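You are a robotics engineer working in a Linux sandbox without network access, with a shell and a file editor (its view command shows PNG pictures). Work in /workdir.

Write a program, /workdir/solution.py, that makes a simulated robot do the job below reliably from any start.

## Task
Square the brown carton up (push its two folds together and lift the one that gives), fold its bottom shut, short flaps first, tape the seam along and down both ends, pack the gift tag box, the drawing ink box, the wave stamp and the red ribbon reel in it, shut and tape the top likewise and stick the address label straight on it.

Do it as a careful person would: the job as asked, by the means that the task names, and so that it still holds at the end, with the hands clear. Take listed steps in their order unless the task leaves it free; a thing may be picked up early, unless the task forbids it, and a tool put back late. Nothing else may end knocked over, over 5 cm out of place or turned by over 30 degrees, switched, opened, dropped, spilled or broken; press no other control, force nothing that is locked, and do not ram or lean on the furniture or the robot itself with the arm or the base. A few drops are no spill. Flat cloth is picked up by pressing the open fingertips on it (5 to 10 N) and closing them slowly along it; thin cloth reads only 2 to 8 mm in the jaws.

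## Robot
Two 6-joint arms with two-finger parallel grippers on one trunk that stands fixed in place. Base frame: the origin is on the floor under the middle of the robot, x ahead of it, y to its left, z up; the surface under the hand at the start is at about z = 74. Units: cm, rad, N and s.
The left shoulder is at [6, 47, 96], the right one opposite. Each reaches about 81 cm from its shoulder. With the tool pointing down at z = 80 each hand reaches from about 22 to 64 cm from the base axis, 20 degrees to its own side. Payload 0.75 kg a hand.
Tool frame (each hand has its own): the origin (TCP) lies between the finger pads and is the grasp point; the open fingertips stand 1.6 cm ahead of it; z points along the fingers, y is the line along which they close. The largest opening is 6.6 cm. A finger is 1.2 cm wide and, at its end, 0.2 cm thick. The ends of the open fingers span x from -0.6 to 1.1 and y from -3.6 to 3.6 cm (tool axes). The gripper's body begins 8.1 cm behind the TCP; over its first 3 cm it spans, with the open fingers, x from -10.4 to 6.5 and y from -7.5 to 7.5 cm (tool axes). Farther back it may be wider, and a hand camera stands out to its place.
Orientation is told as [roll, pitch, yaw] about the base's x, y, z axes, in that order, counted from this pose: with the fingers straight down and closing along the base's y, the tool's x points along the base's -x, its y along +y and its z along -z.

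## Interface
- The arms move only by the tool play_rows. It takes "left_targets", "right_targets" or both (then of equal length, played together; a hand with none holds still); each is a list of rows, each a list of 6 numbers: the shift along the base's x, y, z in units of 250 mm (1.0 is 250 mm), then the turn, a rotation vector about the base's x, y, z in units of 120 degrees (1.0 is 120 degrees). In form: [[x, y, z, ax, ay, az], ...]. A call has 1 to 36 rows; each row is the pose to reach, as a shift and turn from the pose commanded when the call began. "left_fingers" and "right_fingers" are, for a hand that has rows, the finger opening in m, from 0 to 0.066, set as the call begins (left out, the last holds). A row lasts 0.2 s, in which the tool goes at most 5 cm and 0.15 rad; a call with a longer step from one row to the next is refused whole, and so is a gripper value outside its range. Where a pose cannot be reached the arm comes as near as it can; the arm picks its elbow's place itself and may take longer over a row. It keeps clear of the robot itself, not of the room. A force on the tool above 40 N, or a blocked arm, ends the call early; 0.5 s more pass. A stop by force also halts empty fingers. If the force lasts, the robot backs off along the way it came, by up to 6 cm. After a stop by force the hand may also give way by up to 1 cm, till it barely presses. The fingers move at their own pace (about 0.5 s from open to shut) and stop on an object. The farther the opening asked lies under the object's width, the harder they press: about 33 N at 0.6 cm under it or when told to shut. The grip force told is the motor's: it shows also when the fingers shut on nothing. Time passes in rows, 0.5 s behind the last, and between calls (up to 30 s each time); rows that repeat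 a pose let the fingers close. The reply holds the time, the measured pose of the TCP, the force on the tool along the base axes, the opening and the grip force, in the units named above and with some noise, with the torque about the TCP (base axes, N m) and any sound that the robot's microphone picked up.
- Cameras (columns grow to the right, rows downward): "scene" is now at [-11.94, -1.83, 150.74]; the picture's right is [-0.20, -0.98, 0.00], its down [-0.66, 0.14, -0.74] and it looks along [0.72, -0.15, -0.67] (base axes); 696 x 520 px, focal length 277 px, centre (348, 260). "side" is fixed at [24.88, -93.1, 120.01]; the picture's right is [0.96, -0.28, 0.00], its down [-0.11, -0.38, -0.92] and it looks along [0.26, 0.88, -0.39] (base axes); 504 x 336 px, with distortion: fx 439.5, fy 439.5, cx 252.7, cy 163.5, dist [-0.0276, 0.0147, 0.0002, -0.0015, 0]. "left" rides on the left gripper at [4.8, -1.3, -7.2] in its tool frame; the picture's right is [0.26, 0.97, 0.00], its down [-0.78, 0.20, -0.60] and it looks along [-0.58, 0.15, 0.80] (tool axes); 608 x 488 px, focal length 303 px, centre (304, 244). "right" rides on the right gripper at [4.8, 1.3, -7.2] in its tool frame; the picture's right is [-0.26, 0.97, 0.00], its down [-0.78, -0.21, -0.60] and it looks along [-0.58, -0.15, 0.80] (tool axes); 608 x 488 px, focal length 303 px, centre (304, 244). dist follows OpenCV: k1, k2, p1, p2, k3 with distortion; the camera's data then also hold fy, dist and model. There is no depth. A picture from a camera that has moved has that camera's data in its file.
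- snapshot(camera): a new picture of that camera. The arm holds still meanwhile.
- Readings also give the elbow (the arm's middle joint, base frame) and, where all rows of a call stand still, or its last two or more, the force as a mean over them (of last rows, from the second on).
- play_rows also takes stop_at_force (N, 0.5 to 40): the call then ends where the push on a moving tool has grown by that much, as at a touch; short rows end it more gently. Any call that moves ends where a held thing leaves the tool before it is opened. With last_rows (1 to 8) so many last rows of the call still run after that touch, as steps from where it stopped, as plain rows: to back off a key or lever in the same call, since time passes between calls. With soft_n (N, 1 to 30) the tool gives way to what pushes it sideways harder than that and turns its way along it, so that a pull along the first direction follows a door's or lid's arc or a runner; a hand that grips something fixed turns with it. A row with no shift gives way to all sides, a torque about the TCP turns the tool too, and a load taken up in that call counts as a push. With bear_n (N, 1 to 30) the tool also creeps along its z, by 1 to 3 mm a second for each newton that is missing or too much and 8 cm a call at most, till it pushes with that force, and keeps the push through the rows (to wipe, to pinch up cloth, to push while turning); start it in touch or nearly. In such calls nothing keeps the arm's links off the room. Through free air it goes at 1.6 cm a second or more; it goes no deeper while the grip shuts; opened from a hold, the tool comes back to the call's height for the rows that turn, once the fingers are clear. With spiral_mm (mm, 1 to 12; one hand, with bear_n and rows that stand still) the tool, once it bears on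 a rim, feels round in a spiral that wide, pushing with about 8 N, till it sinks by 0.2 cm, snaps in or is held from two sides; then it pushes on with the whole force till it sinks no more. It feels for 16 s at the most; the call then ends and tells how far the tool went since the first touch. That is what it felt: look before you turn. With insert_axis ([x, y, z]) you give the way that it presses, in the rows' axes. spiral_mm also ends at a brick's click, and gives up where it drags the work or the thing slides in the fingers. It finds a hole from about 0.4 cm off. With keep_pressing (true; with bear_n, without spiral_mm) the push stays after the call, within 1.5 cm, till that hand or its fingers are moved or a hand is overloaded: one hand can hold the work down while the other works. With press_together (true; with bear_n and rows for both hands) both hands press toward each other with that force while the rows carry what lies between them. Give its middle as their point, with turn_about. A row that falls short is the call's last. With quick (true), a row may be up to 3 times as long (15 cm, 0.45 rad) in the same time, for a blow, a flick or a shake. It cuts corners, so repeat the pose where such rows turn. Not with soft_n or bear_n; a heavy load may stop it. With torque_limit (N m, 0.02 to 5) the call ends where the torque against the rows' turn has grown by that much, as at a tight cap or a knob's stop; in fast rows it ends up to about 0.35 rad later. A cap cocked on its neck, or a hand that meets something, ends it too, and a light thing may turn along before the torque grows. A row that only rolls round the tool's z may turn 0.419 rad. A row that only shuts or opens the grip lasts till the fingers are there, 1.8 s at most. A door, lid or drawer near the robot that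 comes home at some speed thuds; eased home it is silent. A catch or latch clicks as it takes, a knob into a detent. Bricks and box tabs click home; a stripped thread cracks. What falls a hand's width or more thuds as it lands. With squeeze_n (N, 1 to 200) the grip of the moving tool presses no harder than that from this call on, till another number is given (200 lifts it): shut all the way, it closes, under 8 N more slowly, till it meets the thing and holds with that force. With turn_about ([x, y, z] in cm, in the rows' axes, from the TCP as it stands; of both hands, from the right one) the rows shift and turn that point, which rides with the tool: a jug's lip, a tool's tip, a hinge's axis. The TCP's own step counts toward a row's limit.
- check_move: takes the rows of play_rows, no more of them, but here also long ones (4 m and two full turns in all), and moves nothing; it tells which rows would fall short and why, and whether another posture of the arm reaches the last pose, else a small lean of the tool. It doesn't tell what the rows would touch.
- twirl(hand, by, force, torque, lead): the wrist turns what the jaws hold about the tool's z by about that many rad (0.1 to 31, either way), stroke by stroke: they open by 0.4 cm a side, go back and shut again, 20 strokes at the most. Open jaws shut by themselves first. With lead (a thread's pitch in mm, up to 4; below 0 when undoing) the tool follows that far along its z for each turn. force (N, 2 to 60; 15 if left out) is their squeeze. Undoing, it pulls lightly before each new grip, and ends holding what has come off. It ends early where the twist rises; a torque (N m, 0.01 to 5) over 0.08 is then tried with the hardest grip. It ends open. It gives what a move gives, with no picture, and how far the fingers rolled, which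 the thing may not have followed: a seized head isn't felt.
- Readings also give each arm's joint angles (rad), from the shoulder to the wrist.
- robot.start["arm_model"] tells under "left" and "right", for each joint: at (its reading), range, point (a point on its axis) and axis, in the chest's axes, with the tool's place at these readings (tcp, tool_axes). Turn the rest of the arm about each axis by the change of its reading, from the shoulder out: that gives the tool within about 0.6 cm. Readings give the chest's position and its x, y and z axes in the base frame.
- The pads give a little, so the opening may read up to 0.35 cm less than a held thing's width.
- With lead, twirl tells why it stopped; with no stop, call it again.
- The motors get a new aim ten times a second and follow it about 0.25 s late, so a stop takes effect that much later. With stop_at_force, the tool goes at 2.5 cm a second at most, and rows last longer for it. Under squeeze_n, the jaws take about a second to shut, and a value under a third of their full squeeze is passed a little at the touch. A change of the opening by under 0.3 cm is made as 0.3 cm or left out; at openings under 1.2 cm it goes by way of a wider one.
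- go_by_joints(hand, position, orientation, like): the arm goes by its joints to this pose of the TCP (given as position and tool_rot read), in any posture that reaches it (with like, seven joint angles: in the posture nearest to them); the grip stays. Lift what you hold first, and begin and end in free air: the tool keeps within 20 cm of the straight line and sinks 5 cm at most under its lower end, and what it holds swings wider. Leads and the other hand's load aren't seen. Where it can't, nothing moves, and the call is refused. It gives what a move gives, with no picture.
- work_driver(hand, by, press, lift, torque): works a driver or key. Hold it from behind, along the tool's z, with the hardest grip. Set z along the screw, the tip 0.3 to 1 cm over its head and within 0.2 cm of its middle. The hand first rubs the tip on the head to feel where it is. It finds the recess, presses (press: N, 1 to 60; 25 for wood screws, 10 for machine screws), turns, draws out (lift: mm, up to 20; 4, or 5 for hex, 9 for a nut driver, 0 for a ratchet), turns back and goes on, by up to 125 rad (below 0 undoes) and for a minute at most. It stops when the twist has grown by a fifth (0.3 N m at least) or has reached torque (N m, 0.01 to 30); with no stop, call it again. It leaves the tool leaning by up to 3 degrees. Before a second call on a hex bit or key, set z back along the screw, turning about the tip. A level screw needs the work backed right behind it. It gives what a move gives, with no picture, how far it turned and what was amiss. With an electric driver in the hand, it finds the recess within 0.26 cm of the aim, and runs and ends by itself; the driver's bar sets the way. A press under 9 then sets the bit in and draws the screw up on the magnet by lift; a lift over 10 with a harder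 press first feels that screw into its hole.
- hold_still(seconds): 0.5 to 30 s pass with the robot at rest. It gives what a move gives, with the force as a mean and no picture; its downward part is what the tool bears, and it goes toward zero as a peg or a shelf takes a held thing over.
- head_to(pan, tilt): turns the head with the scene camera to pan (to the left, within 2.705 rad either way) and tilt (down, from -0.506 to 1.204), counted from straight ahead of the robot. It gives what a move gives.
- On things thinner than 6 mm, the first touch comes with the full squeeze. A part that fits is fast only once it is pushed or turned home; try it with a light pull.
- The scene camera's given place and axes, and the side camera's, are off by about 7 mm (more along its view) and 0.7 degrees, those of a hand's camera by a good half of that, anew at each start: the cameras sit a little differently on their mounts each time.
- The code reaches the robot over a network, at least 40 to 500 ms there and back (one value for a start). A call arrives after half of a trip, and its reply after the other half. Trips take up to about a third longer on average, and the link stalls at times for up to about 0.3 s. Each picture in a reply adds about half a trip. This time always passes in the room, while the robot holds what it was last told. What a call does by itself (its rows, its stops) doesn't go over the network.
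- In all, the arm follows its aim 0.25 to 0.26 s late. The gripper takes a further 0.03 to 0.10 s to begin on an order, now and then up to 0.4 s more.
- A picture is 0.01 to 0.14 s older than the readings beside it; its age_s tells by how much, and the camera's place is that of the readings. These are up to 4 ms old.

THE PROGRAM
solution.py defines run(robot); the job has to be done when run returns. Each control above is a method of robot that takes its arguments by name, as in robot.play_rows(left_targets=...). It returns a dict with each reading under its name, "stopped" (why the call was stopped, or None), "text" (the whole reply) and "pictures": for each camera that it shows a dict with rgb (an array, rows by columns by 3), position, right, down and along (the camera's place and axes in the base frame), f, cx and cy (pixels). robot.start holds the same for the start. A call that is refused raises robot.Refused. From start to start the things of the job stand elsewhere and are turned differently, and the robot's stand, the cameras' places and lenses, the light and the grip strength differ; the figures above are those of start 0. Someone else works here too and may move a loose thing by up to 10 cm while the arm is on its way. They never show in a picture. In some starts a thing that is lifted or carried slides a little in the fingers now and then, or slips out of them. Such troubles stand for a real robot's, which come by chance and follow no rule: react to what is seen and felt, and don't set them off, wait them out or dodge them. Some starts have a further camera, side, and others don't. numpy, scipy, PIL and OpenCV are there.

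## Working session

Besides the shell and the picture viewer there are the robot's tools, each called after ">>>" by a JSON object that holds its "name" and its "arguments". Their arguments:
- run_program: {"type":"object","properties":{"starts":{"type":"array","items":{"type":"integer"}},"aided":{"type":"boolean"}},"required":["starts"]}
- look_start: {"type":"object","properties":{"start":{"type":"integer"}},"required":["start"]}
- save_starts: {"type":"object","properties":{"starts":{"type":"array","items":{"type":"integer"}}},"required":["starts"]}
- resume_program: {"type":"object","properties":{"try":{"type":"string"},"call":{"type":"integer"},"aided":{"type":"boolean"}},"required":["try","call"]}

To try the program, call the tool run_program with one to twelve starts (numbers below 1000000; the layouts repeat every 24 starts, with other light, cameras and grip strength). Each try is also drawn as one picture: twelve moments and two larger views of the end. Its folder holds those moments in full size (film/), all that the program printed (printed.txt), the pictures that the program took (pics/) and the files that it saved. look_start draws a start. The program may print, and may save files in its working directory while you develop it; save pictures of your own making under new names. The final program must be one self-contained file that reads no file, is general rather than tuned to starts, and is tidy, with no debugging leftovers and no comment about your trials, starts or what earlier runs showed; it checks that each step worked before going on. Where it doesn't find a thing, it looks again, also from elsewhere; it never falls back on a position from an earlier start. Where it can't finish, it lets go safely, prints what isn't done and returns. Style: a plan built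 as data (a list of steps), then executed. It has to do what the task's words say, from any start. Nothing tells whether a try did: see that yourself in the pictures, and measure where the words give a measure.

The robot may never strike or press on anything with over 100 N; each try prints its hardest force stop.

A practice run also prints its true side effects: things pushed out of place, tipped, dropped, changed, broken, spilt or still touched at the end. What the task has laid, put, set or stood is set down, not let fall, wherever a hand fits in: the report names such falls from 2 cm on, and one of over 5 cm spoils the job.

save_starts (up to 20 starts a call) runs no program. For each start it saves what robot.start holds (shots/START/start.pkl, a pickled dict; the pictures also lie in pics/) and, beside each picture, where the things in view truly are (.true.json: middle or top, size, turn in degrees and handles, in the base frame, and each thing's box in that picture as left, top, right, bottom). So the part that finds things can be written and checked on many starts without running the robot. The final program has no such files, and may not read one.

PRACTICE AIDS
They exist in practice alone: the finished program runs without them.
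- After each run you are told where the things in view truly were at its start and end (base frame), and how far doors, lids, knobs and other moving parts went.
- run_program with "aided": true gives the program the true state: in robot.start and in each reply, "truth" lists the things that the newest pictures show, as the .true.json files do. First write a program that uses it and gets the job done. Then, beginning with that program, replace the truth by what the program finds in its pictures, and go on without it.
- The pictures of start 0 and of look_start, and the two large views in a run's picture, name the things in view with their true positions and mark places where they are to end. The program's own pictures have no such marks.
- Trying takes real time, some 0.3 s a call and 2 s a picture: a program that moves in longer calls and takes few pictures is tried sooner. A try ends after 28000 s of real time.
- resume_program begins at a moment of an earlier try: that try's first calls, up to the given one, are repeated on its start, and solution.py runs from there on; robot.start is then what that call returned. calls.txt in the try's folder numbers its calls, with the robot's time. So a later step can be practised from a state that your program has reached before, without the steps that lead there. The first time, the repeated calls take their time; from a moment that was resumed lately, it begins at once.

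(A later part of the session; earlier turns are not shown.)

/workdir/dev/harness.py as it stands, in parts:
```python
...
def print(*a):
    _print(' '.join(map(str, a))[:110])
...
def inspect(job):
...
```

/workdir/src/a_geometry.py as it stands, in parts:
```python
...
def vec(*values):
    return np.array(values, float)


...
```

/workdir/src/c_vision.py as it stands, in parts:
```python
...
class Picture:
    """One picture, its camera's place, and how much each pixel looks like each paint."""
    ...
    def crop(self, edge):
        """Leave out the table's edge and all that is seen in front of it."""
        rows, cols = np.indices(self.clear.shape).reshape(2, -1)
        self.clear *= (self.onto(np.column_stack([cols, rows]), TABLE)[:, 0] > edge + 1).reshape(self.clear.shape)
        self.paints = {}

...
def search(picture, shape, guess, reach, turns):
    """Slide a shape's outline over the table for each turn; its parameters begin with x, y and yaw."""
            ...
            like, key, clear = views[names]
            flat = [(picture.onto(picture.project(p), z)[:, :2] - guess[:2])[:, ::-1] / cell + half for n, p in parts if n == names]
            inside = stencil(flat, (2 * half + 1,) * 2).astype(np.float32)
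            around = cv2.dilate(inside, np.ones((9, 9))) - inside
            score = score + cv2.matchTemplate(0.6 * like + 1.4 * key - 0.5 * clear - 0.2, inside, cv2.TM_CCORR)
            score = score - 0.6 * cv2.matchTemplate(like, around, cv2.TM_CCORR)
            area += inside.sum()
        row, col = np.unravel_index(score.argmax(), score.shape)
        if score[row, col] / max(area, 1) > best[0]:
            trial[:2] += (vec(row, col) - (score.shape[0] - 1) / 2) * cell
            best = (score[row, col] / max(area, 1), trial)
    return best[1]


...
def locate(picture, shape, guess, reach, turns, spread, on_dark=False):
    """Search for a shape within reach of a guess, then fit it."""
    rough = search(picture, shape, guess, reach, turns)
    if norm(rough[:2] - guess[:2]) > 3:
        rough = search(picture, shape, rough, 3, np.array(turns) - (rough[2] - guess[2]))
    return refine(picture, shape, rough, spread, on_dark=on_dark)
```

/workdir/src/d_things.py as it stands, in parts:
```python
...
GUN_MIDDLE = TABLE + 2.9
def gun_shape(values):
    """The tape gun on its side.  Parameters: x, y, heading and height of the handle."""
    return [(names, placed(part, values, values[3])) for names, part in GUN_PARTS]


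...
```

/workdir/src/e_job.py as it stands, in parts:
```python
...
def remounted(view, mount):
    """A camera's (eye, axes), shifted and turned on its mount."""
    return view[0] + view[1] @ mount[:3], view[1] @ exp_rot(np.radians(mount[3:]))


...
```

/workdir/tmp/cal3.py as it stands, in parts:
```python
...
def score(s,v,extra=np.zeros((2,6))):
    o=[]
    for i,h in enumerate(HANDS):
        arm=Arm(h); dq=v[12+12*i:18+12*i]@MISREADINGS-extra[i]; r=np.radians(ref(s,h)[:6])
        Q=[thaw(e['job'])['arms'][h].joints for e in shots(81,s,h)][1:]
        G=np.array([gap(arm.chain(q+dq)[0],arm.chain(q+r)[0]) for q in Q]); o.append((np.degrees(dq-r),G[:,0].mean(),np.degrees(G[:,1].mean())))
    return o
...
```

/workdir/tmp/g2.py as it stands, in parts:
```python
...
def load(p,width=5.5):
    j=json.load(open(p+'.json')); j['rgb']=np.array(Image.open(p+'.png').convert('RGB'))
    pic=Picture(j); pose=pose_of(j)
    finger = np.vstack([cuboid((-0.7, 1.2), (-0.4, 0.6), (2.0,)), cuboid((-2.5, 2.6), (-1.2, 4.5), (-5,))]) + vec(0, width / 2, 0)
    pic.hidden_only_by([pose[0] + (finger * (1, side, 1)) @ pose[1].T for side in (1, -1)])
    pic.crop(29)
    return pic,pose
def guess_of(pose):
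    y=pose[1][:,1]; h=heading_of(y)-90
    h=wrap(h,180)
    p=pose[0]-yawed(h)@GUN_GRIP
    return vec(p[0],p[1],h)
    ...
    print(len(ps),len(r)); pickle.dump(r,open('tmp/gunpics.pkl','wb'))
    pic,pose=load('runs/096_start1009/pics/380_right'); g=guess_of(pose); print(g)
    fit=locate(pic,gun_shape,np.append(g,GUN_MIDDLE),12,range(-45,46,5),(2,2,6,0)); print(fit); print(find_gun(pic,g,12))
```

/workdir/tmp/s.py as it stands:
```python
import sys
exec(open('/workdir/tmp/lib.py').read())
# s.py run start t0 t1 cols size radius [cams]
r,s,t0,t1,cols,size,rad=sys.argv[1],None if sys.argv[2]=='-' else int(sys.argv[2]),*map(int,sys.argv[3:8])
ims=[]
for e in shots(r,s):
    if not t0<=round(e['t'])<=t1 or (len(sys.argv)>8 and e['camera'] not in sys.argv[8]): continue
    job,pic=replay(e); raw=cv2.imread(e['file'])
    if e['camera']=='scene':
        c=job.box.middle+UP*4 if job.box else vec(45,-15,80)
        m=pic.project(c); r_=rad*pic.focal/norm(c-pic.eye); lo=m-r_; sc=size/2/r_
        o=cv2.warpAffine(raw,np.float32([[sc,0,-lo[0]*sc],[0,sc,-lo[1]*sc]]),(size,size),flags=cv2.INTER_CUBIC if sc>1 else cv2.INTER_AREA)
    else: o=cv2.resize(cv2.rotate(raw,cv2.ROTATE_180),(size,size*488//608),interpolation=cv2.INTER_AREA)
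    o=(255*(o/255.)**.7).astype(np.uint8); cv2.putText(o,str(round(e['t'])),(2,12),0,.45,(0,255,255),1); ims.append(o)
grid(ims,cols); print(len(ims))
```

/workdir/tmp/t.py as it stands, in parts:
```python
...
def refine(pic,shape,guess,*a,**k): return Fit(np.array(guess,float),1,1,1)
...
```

```bash
cd /workdir; cat > tmp/g5.py <<'E'
import sys; sys.path.insert(0,'tmp')
from g2 import *
import inspect, s
src=inspect.getsource(s.search).replace("        if score[row, col] / max","        print(turn, round(float(score[row,col]/area),3), end='; ')\n        if score[row, col] / max")
exec(src,s.__dict__)
for edge in (29,31,33):
  for m in ([0,0,0,0,0,0],[0,0,0,-2,-1,0],[0,0,-0.8,-2,-1,0],[0,0,0.8,-2,-1,0]):
    pic,pose=load('runs/096_start1009/pics/380_right'); pic.crop(edge)
    pic.eye,pic.axes=remounted((pic.eye,pic.axes),vec(*m))
    for g in (vec(41.5,-62.5,1),):
        print(s.search(pic,gun_shape,np.append(g,GUN_MIDDLE),12,range(-45,46,5)).round(1))
E
python3 tmp/g5.py
```

```text
-45 0.483; -40 0.522; -35 0.494; -30 0.467; -25 0.442; -20 0.406; -15 0.408; -10 0.409; -5 0.433; 0 0.543; 5 0.528; 10 0.427; 15 0.422; 20 0.427; 25 0.426; 30 0.459; 35 0.414; 40 0.444; 45 0.401; [ 41.5 -61.3   1.   76.9]
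-45 0.437; -40 0.499; -35 0.485; -30 0.458; -25 0.436; -20 0.387; -15 0.397; -10 0.363; -5 0.398; 0 0.507; 5 0.504; 10 0.404; 15 0.4; 20 0.406; 25 0.409; 30 0.43; 35 0.417; 40 0.421; 45 0.378; [ 40.9 -61.3   1.   76.9]
-45 0.465; -40 0.53; -35 0.517; -30 0.485; -25 0.446; -20 0.41; -15 0.423; -10 0.398; -5 0.419; 0 0.514; 5 0.552; 10 0.447; 15 0.441; 20 0.441; 25 0.458; 30 0.462; 35 0.48; 40 0.456; 45 0.418; [ 41.5 -61.9   6.   76.9]
-45 0.33; -40 0.367; -35 0.362; -30 0.349; -25 0.299; -20 0.298; -15 0.284; -10 0.269; -5 0.33; 0 0.412; 5 0.389; 10 0.301; 15 0.293; 20 0.315; 25 0.313; 30 0.316; 35 0.314; 40 0.302; 45 0.267; [ 40.9 -61.3   1.   76.9]
-45 0.483; -40 0.522; -35 0.494; -30 0.467; -25 0.442; -20 0.406; -15 0.408; -10 0.409; -5 0.433; 0 0.543; 5 0.528; 10 0.427; 15 0.422; 20 0.427; 25 0.426; 30 0.459; 35 0.414; 40 0.444; 45 0.401; [ 41.5 -61.3   1.   76.9]
-45 0.437; -40 0.499; -35 0.485; -30 0.458; -25 0.436; -20 0.387; -15 0.397; -10 0.363; -5 0.398; 0 0.507; 5 0.504; 10 0.404; 15 0.4; 20 0.406; 25 0.409; 30 0.43; 35 0.417; 40 0.421; 45 0.378; [ 40.9 -61.3   1.   76.9]
-45 0.465; -40 0.53; -35 0.517; -30 0.485; -25 0.446; -20 0.41; -15 0.423; -10 0.398; -5 0.419; 0 0.514; 5 0.552; 10 0.447; 15 0.441; 20 0.441; 25 0.458; 30 0.462; 35 0.48; 40 0.456; 45 0.418; [ 41.5 -61.9   6.   76.9]
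-45 0.33; -40 0.367; -35 0.362; -30 0.349; -25 0.299; -20 0.298; -15 0.284; -10 0.269; -5 0.33; 0 0.412; 5 0.389; 10 0.301; 15 0.293; 20 0.315; 25 0.313; 30 0.316; 35 0.314; 40 0.302; 45 0.267; [ 40.9 -61.3   1.   76.9]
-45 0.483; -40 0.522; -35 0.494; -30 0.468; -25 0.448; -20 0.415; -15 0.416; -10 0.42; -5 0.45; 0 0.537; 5 0.521; 10 0.443; 15 0.429; 20 0.427; 25 0.426; 30 0.459; 35 0.414; 40 0.444; 45 0.401; [ 41.5 -61.3   1.   76.9]
-45 0.437; -40 0.499; -35 0.485; -30 0.458; -25 0.439; -20 0.392; -15 0.404; -10 0.371; -5 0.41; 0 0.502; 5 0.498; 10 0.416; 15 0.406; 20 0.407; 25 0.409; 30 0.43; 35 0.417; 40 0.421; 45 0.378; [ 40.9 -61.3   1.   76.9]
-45 0.465; -40 0.53; -35 0.517; -30 0.485; -25 0.446; -20 0.414; -15 0.429; -10 0.407; -5 0.433; 0 0.517; 5 0.548; 10 0.455; 15 0.444; 20 0.441; 25 0.458; 30 0.462; 35 0.48; 40 0.456; 45 0.418; [ 41.5 -61.9   6.   76.9]
-45 0.33; -40 0.367; -35 0.362; -30 0.349; -25 0.301; -20 0.301; -15 0.29; -10 0.279; -5 0.34; 0 0.406; 5 0.384; 10 0.313; 15 0.301; 20 0.316; 25 0.313; 30 0.316; 35 0.314; 40 0.302; 45 0.267; [ 40.9 -61.3   1.   76.9]
```

```bash
cd /workdir; cat > tmp/g6.py <<'E'
import sys; sys.path.insert(0,'tmp')
from g2 import *
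def one(p):
    pic,pose=load(p); g=guess_of(pose); out=[]
    for turns in (range(-45,46,5),range(-45,-29,5)):
        fit=locate(pic,gun_shape,np.append(g,GUN_MIDDLE),12,turns,(2,2,6,0))
        fit=refine(pic, gun_shape, fit.values, (1, 1, 4, 0.5), slack=0.8)
        h=refine(pic,lambda v:gun_shape(v)[:1],fit.values,(0.5,0.5,2,0),slack=0.8)
        out.append(np.r_[fit.values[:3]-g,fit.good,fit.edges,h.edges,h.fill,h.shown])
    return np.array(out)
def scene(p):
    j=json.load(open(p+'.json')); j['rgb']=np.array(Image.open(p+'.png').convert('RGB'))
    pic=Picture(j); pic.crop(28); g=vec(44,-52,5)
    fit=locate(pic,gun_shape,np.append(g,GUN_MIDDLE),16,range(-45,46,5),(2,2,6,0))
    h=refine(pic,lambda v:gun_shape(v)[:1],fit.values,(0.5,0.5,2,0),slack=0.8)
    return np.r_[fit.values[:3],fit.good,fit.edges,h.edges,h.fill,h.shown]
if __name__=='__main__':
    np.set_printoptions(precision=2,suppress=True,linewidth=200)
    ps=pickle.load(open('tmp/gunpics.pkl','rb'))
    with Pool(2) as P: r=np.array(P.map(one,ps))
    a=r[:,0]; print('wide'); print(np.percentile(a,[0,2,5,25,50,95,100],axis=0))
    for p,x in zip(ps,a):
        if not x[3] or x[7]<0.6 or x[6]<0.5 or x[5]<0.5: print(p,x)
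    b=r[:,1]; b=b[b[:,3]>0]; print('wrong but good',len(b)); print(np.percentile(b,[0,5,50,95,100],axis=0))
    ss=[sorted(glob.glob(d+'/pics/*_scene.json'))[1][:-5] for d in sorted(glob.glob('runs/09[3-6]_*'))]
    with Pool(2) as P: c=np.array(P.map(scene,ss))
    print('scene',len(c)); print(np.percentile(c,[0,5,50,95,100],axis=0))
E
time python3 tmp/g6.py
```

```text
wide
[[ -4.93 -10.94 -45.1    0.     0.23   0.     0.     0.  ]
 [ -1.02  -2.18 -40.82   0.     0.45   0.     0.     0.  ]
 [ -0.81  -1.07  -2.43   0.     0.49   0.45   0.47   0.15]
 [ -0.33  -0.43  -0.52   1.     0.63   0.56   0.51   0.72]
 [  0.01  -0.06   0.12   1.     0.69   0.89   0.55   0.9 ]
 [  1.53   0.73   1.39   1.     0.85   0.97   0.83   1.  ]
 [ 10.56   9.77  44.83   1.     0.86   1.     0.87   1.  ]]
runs/092_start14/pics/047_right [-0.13  0.34  1.17  1.    0.54  0.5   0.48  0.86]
runs/092_start16/pics/546_right [-0.41  0.47 -1.47  1.    0.82  0.96  0.49  0.77]
runs/092_start17/pics/045_right [-0.04  0.4   0.01  1.    0.66  0.92  0.81  0.21]
runs/092_start18/pics/044_right [0.04 0.26 0.25 1.   0.66 0.94 0.8  0.22]
runs/092_start18/pics/446_right [-0.8  -2.36  0.77  1.    0.82  0.89  0.63  0.53]
runs/092_start18/pics/462_right [-2.9  -2.11 -2.55  1.    0.83  0.97  0.66  0.45]
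runs/092_start22/pics/044_right [-0.64  0.31  0.15  1.    0.63  0.91  0.84  0.18]
runs/092_start22/pics/415_right [ 0.29 -0.07 -0.21  1.    0.67  0.49  0.5   0.91]
runs/092_start22/pics/811_right [ 0.23  0.19 -0.17  1.    0.67  0.49  0.5   0.9 ]
runs/092_start23/pics/044_right [ 0.09  0.43 -0.04  1.    0.59  0.92  0.82  0.21]
runs/092_start23/pics/471_right [-0.04  0.21 -0.43  1.    0.56  0.48  0.48  0.91]
runs/092_start4/pics/044_right [ 0.04 -0.43  0.49  1.    0.69  0.63  0.49  0.9 ]
runs/092_start4/pics/1244_right [ 0.43 -0.13 -0.33  1.    0.65  0.48  0.47  1.  ]
runs/092_start4/pics/454_right [  1.13   9.23 -44.16   1.     0.65   0.     0.     0.  ]
runs/092_start4/pics/515_right [  1.22   9.34 -44.72   1.     0.65   0.     0.     0.  ]
runs/092_start4/pics/687_right [  1.67   8.37 -39.64   1.     0.6    0.     0.     0.  ]
runs/092_start4/pics/821_right [ 0.38 -0.28 -0.49  1.    0.69  0.62  0.48  1.  ]
runs/092_start6/pics/044_right [-0.24  0.66  1.4   1.    0.62  0.45  0.47  1.  ]
runs/092_start8/pics/044_right [-1.06  0.72  0.23  1.    0.57  0.89  0.84  0.14]
runs/093_start101/pics/046_right [ 0.62  0.37 -0.86  1.    0.55  0.92  0.85  0.21]
runs/093_start101/pics/1001_right [ 0.63 -0.27  1.17  1.    0.59  0.45  0.49  1.  ]
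runs/093_start101/pics/1234_right [  1.1    1.81 -10.07   1.     0.59   0.45   0.44   1.  ]
runs/093_start101/pics/457_right [0.18 0.18 0.06 1.   0.6  0.48 0.47 0.91]
runs/093_start101/pics/578_right [-0.16  0.26 -1.21  1.    0.62  0.49  0.49  0.89]
runs/093_start14/pics/047_right [-0.15  0.37  1.44  1.    0.54  0.5   0.47  0.86]
runs/093_start14/pics/467_right [-0.1   0.71 -0.5   1.    0.52  0.53  0.48  0.86]
runs/093_start14/pics/886_right [0.8  0.39 0.82 0.   0.47 0.46 0.49 1.  ]
runs/093_start17/pics/045_right [-0.05  0.58 -0.04  1.    0.66  0.92  0.8   0.2 ]
runs/093_start18/pics/044_right [0.01 0.34 0.45 1.   0.63 0.93 0.8  0.22]
runs/093_start22/pics/044_right [-0.65  0.22  0.4   1.    0.63  0.91  0.83  0.18]
runs/093_start22/pics/406_right [0.32 0.04 0.97 1.   0.66 0.48 0.49 0.91]
runs/093_start22/pics/816_right [-0.    0.4   0.2   1.    0.66  0.5   0.49  0.87]
runs/093_start23/pics/044_right [ 0.05  0.16 -0.04  1.    0.57  0.92  0.82  0.21]
runs/093_start23/pics/881_right [ 0.42  0.29 -2.1   1.    0.56  0.44  0.48  1.  ]
runs/093_start4/pics/044_right [ 0.08 -0.32  0.34  1.    0.7   0.65  0.48  0.9 ]
runs/093_start4/pics/726_right [ 0.11 -0.22 -0.92  1.    0.69  0.6   0.48  0.94]
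runs/093_start6/pics/044_right [-0.13  0.61  0.81  1.    0.62  0.45  0.47  1.  ]
runs/093_start6/pics/507_right [-0.45  0.73  0.82  1.    0.65  0.49  0.47  0.91]
runs/093_start6/pics/929_right [ 0.4   0.39 -0.92  1.    0.64  0.45  0.49  1.  ]
runs/093_start96/pics/045_right [-0.59  0.31 -0.15  1.    0.63  1.    0.85  0.16]
runs/093_start99/pics/045_right [3.29 0.9  1.38 0.   0.46 0.71 0.47 1.  ]
runs/094_start101/pics/045_right [ 0.5   0.3  -1.33  1.    0.58  0.92  0.85  0.2 ]
runs/094_start101/pics/437_right [ 0.06  0.63 -2.72  1.    0.63  0.49  0.47  0.9 ]
runs/094_start101/pics/925_right [ 0.58 -0.01  0.55  1.    0.59  0.44  0.48  1.  ]
runs/094_start11/pics/047_right [-0.81 -0.05  0.41  1.    0.59  0.92  0.81  0.2 ]
runs/094_start12/pics/045_right [-0.91 -1.15 -0.51  1.    0.54  0.56  0.75  0.17]
runs/094_start17/pics/045_right [ 0.01  0.38 -0.16  1.    0.67  0.92  0.8   0.21]
runs/094_start17/pics/899_right [-0.05  0.02 -0.71  1.    0.65  0.49  0.5   0.91]
runs/094_start18/pics/044_right [-0.02  0.31  0.26  1.    0.64  0.94  0.8   0.21]
runs/094_start18/pics/406_right [  2.05   9.12 -44.33   1.     0.68   0.     0.     0.  ]
runs/094_start18/pics/422_right [ -4.93 -10.94 -25.81   0.     0.43   0.     0.35   0.  ]
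runs/094_start18/pics/468_right [  1.73   9.77 -45.1    1.     0.68   0.     0.     0.  ]
runs/094_start4/pics/044_right [-0.04 -0.3   0.18  1.    0.69  0.61  0.48  0.9 ]
runs/094_start7/pics/044_right [0.48 0.42 0.86 1.   0.65 0.92 0.84 0.26]
runs/094_start7/pics/838_right [ 0.2   0.41 -0.15  1.    0.52  0.48  0.47  0.9 ]
runs/094_start9/pics/044_right [-0.73 -0.26 -0.03  1.    0.63  0.93  0.83  0.17]
runs/094_start96/pics/045_right [-0.53  0.3  -0.27  1.    0.61  0.93  0.84  0.16]
runs/094_start99/pics/045_right [3.16 0.92 1.   0.   0.47 0.71 0.47 1.  ]
runs/095_start128/pics/060_right [0.   0.51 0.17 1.   0.65 0.89 0.82 0.21]
runs/095_start132/pics/044_right [-0.74  0.16 -0.13  1.    0.62  0.87  0.82  0.15]
runs/095_start133/pics/046_right [ 0.12  0.66 -0.04  1.    0.65  0.93  0.82  0.22]
runs/095_start134/pics/043_right [-0.72  0.77  0.79  1.    0.52  0.5   0.47  0.84]
runs/095_start134/pics/899_right [-0.7   0.55 -0.77  1.    0.55  0.51  0.49  0.85]
runs/095_start135/pics/045_right [ 0.33  0.53 -0.07  1.    0.52  0.9   0.79  0.21]
runs/095_start136/pics/509_right [-1.17  0.18 -0.66  1.    0.83  0.95  0.48  0.66]
runs/095_start139/pics/045_right [-0.62 -0.67  1.26  0.    0.43  0.57  0.75  0.18]
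runs/095_start140/pics/046_right [-0.43  0.1   0.33  1.    0.63  0.91  0.82  0.23]
runs/095_start142/pics/044_right [-0.53  0.15  0.14  1.    0.64  0.94  0.83  0.19]
runs/095_start142/pics/396_right [ 0.38  0.15 -0.26  1.    0.66  0.5   0.52  0.89]
runs/095_start143/pics/044_right [-0.33 -0.6   0.04  1.    0.59  0.57  0.72  0.19]
runs/095_start143/pics/457_right [-0.15  0.43  0.11  1.    0.63  0.48  0.45  0.9 ]
runs/095_start143/pics/896_right [ 0.31 -0.27  2.31  1.    0.62  0.46  0.48  0.95]
runs/096_start1000/pics/488_right [-0.49  0.62 -0.93  1.    0.83  0.85  0.49  0.72]
runs/096_start1001/pics/045_right [-0.1   0.25  0.31  1.    0.68  0.92  0.83  0.2 ]
runs/096_start1002/pics/044_right [0.65 0.44 0.31 1.   0.65 0.94 0.81 0.25]
runs/096_start1003/pics/049_right [ 0.04 -0.92  0.77  0.    0.49  0.65  0.78  0.2 ]
runs/096_start1004/pics/045_right [-0.21  0.62 -0.29  1.    0.66  0.93  0.82  0.22]
runs/096_start1006/pics/047_right [-0.68  0.73  0.42  1.    0.62  0.98  0.85  0.16]
runs/096_start1007/pics/044_right [-0.65  0.48 -0.95  0.    0.49  0.92  0.83  0.15]
runs/096_start1007/pics/442_right [ 2.74 -0.33 -1.27  0.    0.46  0.72  0.49  1.  ]
runs/096_start1008/pics/044_right [ 0.43  0.7  -0.15  1.    0.63  0.93  0.87  0.22]
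runs/096_start1009/pics/385_right [ 0.87 -9.97 44.83  0.    0.32  0.6   0.68  0.55]
runs/096_start1009/pics/389_right [ 10.56  -2.73 -37.36   0.     0.23   0.     0.     0.  ]
runs/096_start1010/pics/043_right [-0.06  0.12  0.22  0.    0.49  0.92  0.82  0.2 ]
runs/096_start1011/pics/044_right [0.12 0.16 1.27 1.   0.66 0.49 0.5  0.9 ]
runs/096_start1011/pics/938_right [0.98 0.31 0.16 1.   0.6  0.45 0.48 1.  ]
wrong but good 129
[[ -3.92   6.91 -47.1    1.     0.5    0.     0.     0.  ]
 [ -2.11   8.29 -46.26   1.     0.54   0.     0.     0.  ]
 [  1.44   9.26 -44.8    1.     0.62   0.     0.     0.  ]
 [  3.22  10.09 -39.98   1.     0.68   0.     0.     0.  ]
 [  4.16  10.48 -34.75   1.     0.69   0.     0.     0.  ]]
scene 48
[[ 39.01 -63.39 -11.6    1.     0.75   0.78   0.59   0.67]
 [ 41.65 -59.76 -10.07   1.     0.83   0.83   0.61   0.73]
 [ 46.37 -51.86   5.04   1.     0.89   0.97   0.68   0.91]
 [ 50.21 -47.62  23.88   1.     0.94   1.     0.73   0.95]
 [ 52.77 -46.18  31.06   1.     0.95   1.     0.75   0.96]]
real	0m55.725s
user	1m45.051s
sys	0m3.503s
```

```bash
cd /workdir; cat src/z_plan.py; for s in 1003 1005 1011 1006; do echo == $s; cat runs/096_start$s/printed.txt | tail -12; done
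```

```text
# ---------------------------------------------------------------- the plan

ATTEMPTS = 5
PLAN = [
    ('find the things and calibrate the arms', calibrate),
    ('move the tape gun aside', park_gun),
    ('move the near goods aside', move_aside, ('right',)),
    ('lay the flat carton out', lay_out_carton),
    ('move the other goods aside', move_aside, HANDS),
    ('square the carton up', square_carton),
    ('stand it on its top flaps', stand_up),
    ('fold the short bottom flaps', fold_short_flaps),
    ('ease the far long bottom flap', ease_far_flap),
    ('fold the near long bottom flap', fold_long_flap, 1, (3.5,) * 4),
    ('fold the far long bottom flap', fold_long_flap, 0, (3.5,) * 4),
    ('tape the bottom', tape_seam),
    ('lay the tape gun aside', park_gun),
    ('check the bottom tape', check_tape, park_gun),
    ('turn the carton over', turn_over),
    ('spread its long flaps', spread_flaps),
    ('pack the gift tag box', pack, 'gift tag box', 4.7, 2.8, 25, 2),
    ('pack the drawing ink box', pack, 'drawing ink box', 0, -3.7, 0, 0),
    ('pack the wave stamp', pack, 'wave stamp', -4, 2.8, -22, 0),
    ('pack the red ribbon reel', pack, 'red ribbon reel', 0, 3.2, 0, 0),
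    ('turn its ends to the hands', turn_round),
    ('fold the short top flaps', fold_short_flaps),
    ('fold the near long top flap', fold_long_flap, 1, (1.8, 2.7, 3.2, 3.5)),
    ('fold the far long top flap', fold_long_flap, 0, (3.5,) * 4),
    ('tape the top', tape_seam),
    ('put the tape gun back', return_gun),
    ('check the top tape', check_tape, return_gun),
    ('slide the carton away from the label feeder', slide_box, -16, -29),
    ('take the address label', take_label),
    ('lay the label on the top', lay_label),
    ('press the label down', press_label),
    ('check the label with the hands clear', check_label),
]


def note_loss(job, hand):
    """What a hand held has slipped out: it is to be looked for."""
    arm = job.arms[hand]
    if job.held[hand]:
        job.held[hand][0].place = None
    else:
        job.gun = vec(*(arm.pose[0] - gun_axes(job) @ job.gun_hold[0])[:2], heading_of(gun_axes(job)[:, 0]))
    arm.load = job.held[hand] = None


def recover(job):
    """Let go of the carton, bring both hands into free air and set down the goods that they hold."""
    for arm in job.arms.values():
        arm.trim = arm.bearing = NONE
    job.stay(HANDS, 4, push=dict.fromkeys(HANDS, NONE))
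    for hand, arm in job.arms.items():
        if arm.load is not None and arm.width < 1.2:
            note_loss(job, hand)
        if arm.load is None and arm.width > 0.1 and arm.squeeze > 4:
            job.grip(hand, arm.width + 1.5)
        if arm.load is None and arm.goal[0][2] < job.floor:
            job.shift(hand, UP * 2 - arm.goal[1][:, 2] * 2, speed=6)
    job.lift(HANDS, job.floor + 2, speed=7)
    job.take_stock()
    for hand in HANDS:
        if job.held[hand]:
            set_down(job, hand)


def leave_off(job):
    if job.right.load is not None:
        return_gun(job)
    job.park()


def attempt(job, what, act, *arguments):
    try:
        act(job, *arguments)
        return True
    except Exception as trouble:
        print(f'Trouble in "{what}": {trouble}')
        return False


def execute(job, plan):
    for number, step in enumerate(plan):
        for _ in range(ATTEMPTS):
            if attempt(job, *step):
                break
            any(attempt(job, 'recover', recover) for _ in range(ATTEMPTS))
        else:
            attempt(job, 'leave off', leave_off)
            print('Not done:', '; '.join(what for what, *_ in plan[number:]))
            return
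    print('All steps are done.')


def run(robot):
    execute(Job(robot), PLAN)
== 1003
All steps are done.
== 1005
Trouble in "tape the bottom": stopped in row 4 (right hand): the held thing left the tool; the commanded pose is now the measured one
All steps are done.
== 1011
Trouble in "turn the carton over": stopped in row 5 (right hand): the force on the tool passed its limit at 46 N (the readings are from after the stop); the commanded pose is now the measured one
All steps are done.
== 1006
All steps are done.
```

```bash
cd /workdir; ls runs/096_start1000/film; ls runs/096_start1000/pics | tail -12; cat > tmp/ends.py <<'E'
import sys, glob, json
from PIL import Image, ImageDraw
run=sys.argv[1]
ds=sorted(glob.glob(f'runs/{run}_*'))
o=Image.new('RGB',(4*400,3*360))
for i,d in enumerate(ds):
    p=sorted(glob.glob(d+'/pics/*_scene.png'),key=lambda p:int(p.split('/')[-1].split('_')[0]))[-1]
    im=Image.open(p).convert('RGB').crop((250,120,450,300)).resize((400,360),Image.LANCZOS)
    ImageDraw.Draw(im).text((4,4),d.split('start')[1],fill='yellow')
    o.paste(im,((i%4)*400,(i//4)*360))
o.save('tmp/ends.png')
E
python3 tmp/ends.py 096
```

```text
00_0s.png
01_768s.png
02_1131s.png
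03_1252s.png
04_1323s.png
05_1339s.png
06_1380s.png
07_1388s.png
08_1397s.png
09_1437s.png
10_1527s.png
11_1570s.png
985_scene.json
985_scene.png
987_scene.json
987_scene.png
989_scene.json
989_scene.png
991_scene.json
991_scene.png
993_scene.json
993_scene.png
995_scene.json
995_scene.png
```

View /workdir/tmp/ends.png

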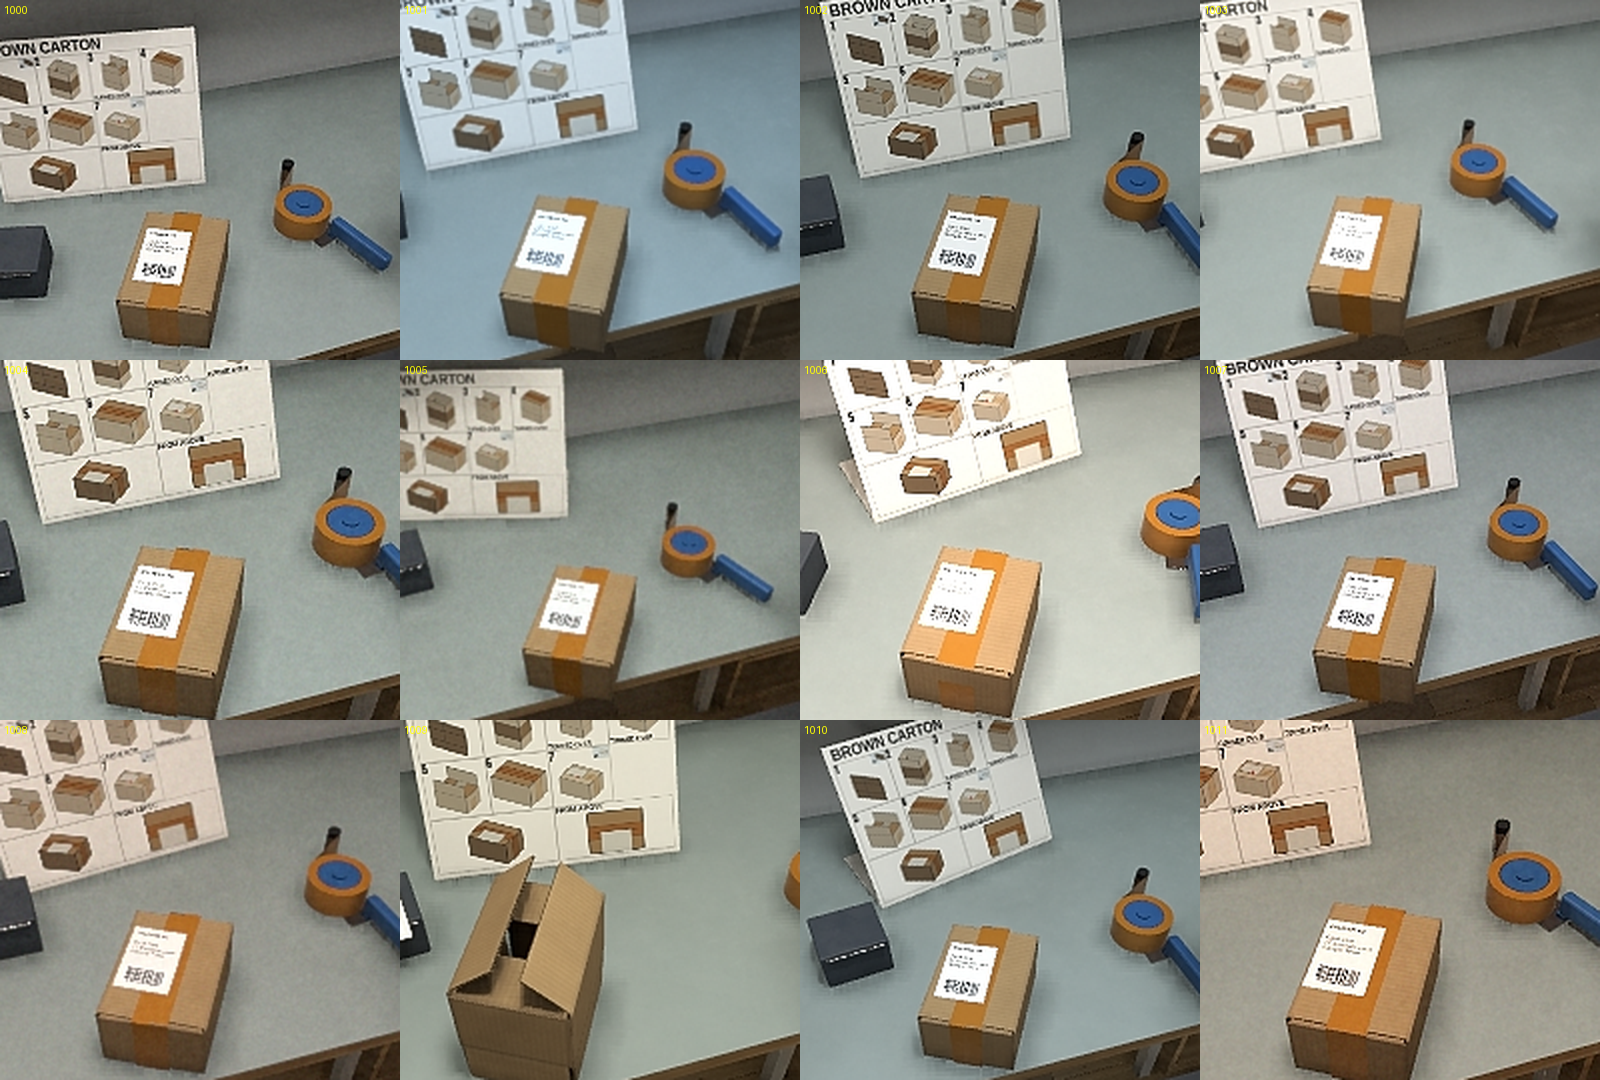

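```bash
cd /workdir; python3 - <<'E'
from PIL import Image
im=Image.open('runs/096_start1006/film.png').convert('RGB'); print(im.size)
import glob, numpy as np
p=sorted(glob.glob('runs/096_start1006/pics/*_scene.png'),key=lambda p:int(p.split('/')[-1].split('_')[0]))[-1]
a=Image.open(p).convert('RGB').crop((290,200,390,310))
b=np.array(a).astype(float); r=np.log((b[...,2]+8)/(b[...,1]+8)); r=np.clip((-r-0.2)/0.9,0,1)*255
o=Image.new('RGB',(1200,660)); o.paste(a.resize((600,660),Image.LANCZOS),(0,0)); o.paste(Image.fromarray(r.astype('uint8')).resize((600,660)),(600,0)); o.save('tmp/v.png')
E
sed -n 1,60p src/h_tape.py | head -5; grep -n "^def " src/h_tape.py src/g_carton.py
```

```text
(1280, 1000)


# ---------------------------------------------------------------- taping

ROLLER = vec(23.5, -3.2, 0)
src/h_tape.py:23:def roller_at(box, along, up):
src/h_tape.py:27:def gun_at(job, along, up, lean, across=0.0, twist=0.0):
src/h_tape.py:35:def gun_axes(job):
src/h_tape.py:39:def on_gun(job, points):
src/h_tape.py:44:def sight_gun(job, shift_spread, bank_spread):
src/h_tape.py:69:def roll_tape(job, stages, feel=False, firmness=1.0):
src/h_tape.py:89:def looks_raised(picture, box, flap, margin):
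src/h_tape.py:98:def hold_flaps(job):
src/h_tape.py:124:def hold_at(job, along, across):
src/h_tape.py:134:def looseness(arm):
src/h_tape.py:139:def start_tape(job):
src/h_tape.py:162:def cross_far_edge(job, firmness):
src/h_tape.py:172:def cross_near_edge(job, firmness):
src/h_tape.py:191:def cut_tape(job):
src/h_tape.py:202:def get_ready_to_tape(job):
src/h_tape.py:220:def tape_seam(job):
src/h_tape.py:242:def seam_hues(picture, box, spots):
src/h_tape.py:248:def bare_spots(picture, box, spots):
src/h_tape.py:255:def far_end_redness(job):
src/h_tape.py:266:def check_tape(job, put_away):
src/h_tape.py:283:def by_sides(pivot, heading, turn=0, clear=0.0):
src/h_tape.py:291:def squeeze(heading, force):
src/h_tape.py:295:def take_sides(job, pivot, turn, onward, width, force):
src/h_tape.py:306:def leave_sides(job, pivot, turn):
src/h_tape.py:311:def slide(job, y, heading, force):
src/h_tape.py:325:def slide_box(job, y, heading):
src/h_tape.py:334:def rise_of(job, height):
src/h_tape.py:346:def lift_box(job, height):
src/h_tape.py:364:def turn_over(job):
src/h_tape.py:382:def spread_flaps(job):
src/h_tape.py:404:def lies_inside(job, goods):
src/h_tape.py:415:def pack(job, name, along, across, slant, beyond):
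src/h_tape.py:456:def shut_shape(values):
src/h_tape.py:462:def sheet_shape(values):
src/h_tape.py:468:def label_over(box, above, ahead):
src/h_tape.py:472:def is_on_feeder(job, picture):
src/h_tape.py:478:def take_label(job):
src/h_tape.py:514:def dab(box, along, across):
src/h_tape.py:518:def lay_label(job):
src/h_tape.py:539:def label_on_box(job):
src/h_tape.py:550:def press_label(job):
src/h_tape.py:563:def check_label(job):
src/g_carton.py:9:def on_flat(tube, along, across, z=TABLE + 1.6):
src/g_carton.py:13:def lay_out_carton(job):
src/g_carton.py:37:def fold_point(tube, angle):
src/g_carton.py:43:def right_hand_at(tube, point, tilt, width):
src/g_carton.py:49:def astride(tube, angle, back=0.0, above=0.0):
src/g_carton.py:57:def facing_fold(tube, angle, distance):
src/g_carton.py:63:def left_stop(tube, tilt, back=0.0):
src/g_carton.py:68:def wall_angle(job, reach=4, turns=(0,)):
src/g_carton.py:82:def find_tube(job):
src/g_carton.py:87:def lift_fold(job):
src/g_carton.py:114:def push_back(job):
src/g_carton.py:126:def straddle_fold(job):
src/g_carton.py:140:def push_open(job):
src/g_carton.py:171:def bend(job, angle):
src/g_carton.py:186:def square_carton(job):
src/g_carton.py:238:def fit_box(picture, box, reach, turn):
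src/g_carton.py:246:def is_clear(fit):
src/g_carton.py:251:def box_fits(job):
src/g_carton.py:260:def find_box(job, park=HANDS):
src/g_carton.py:272:def check_unmoved(job):
src/g_carton.py:280:def work_spot(job, y):
src/g_carton.py:284:def tip_up(job):
src/g_carton.py:309:def stands(job):
src/g_carton.py:314:def stand_up(job):
src/g_carton.py:325:def each_hand(pairs):
src/g_carton.py:329:def swinging_way(box, shift, turn, flap, roll, lean):
src/g_carton.py:339:def swing(job, spot, heading, flap):
src/g_carton.py:368:def is_placed(job, y, heading, slack):
src/g_carton.py:372:def bring_box(job, y, heading, flap, slacks=(1.8, 2.7, 3.2, 3.5)):
src/g_carton.py:382:def turn_round(job):
src/g_carton.py:394:def fold_in(job, flaps, tilt, left_turn, force, folding, brace=AT_WALL, upto=98):
src/g_carton.py:450:def crease(job, flap):
src/g_carton.py:470:def crease_short_flaps(job):
src/g_carton.py:482:def fold_short_flaps(job):
src/g_carton.py:490:def see_long_flap(job, flap):
src/g_carton.py:500:def brace_for(box, flap):
src/g_carton.py:506:def ease_far_flap(job):
src/g_carton.py:515:def fold_long_flap(job, flap, slacks):
```

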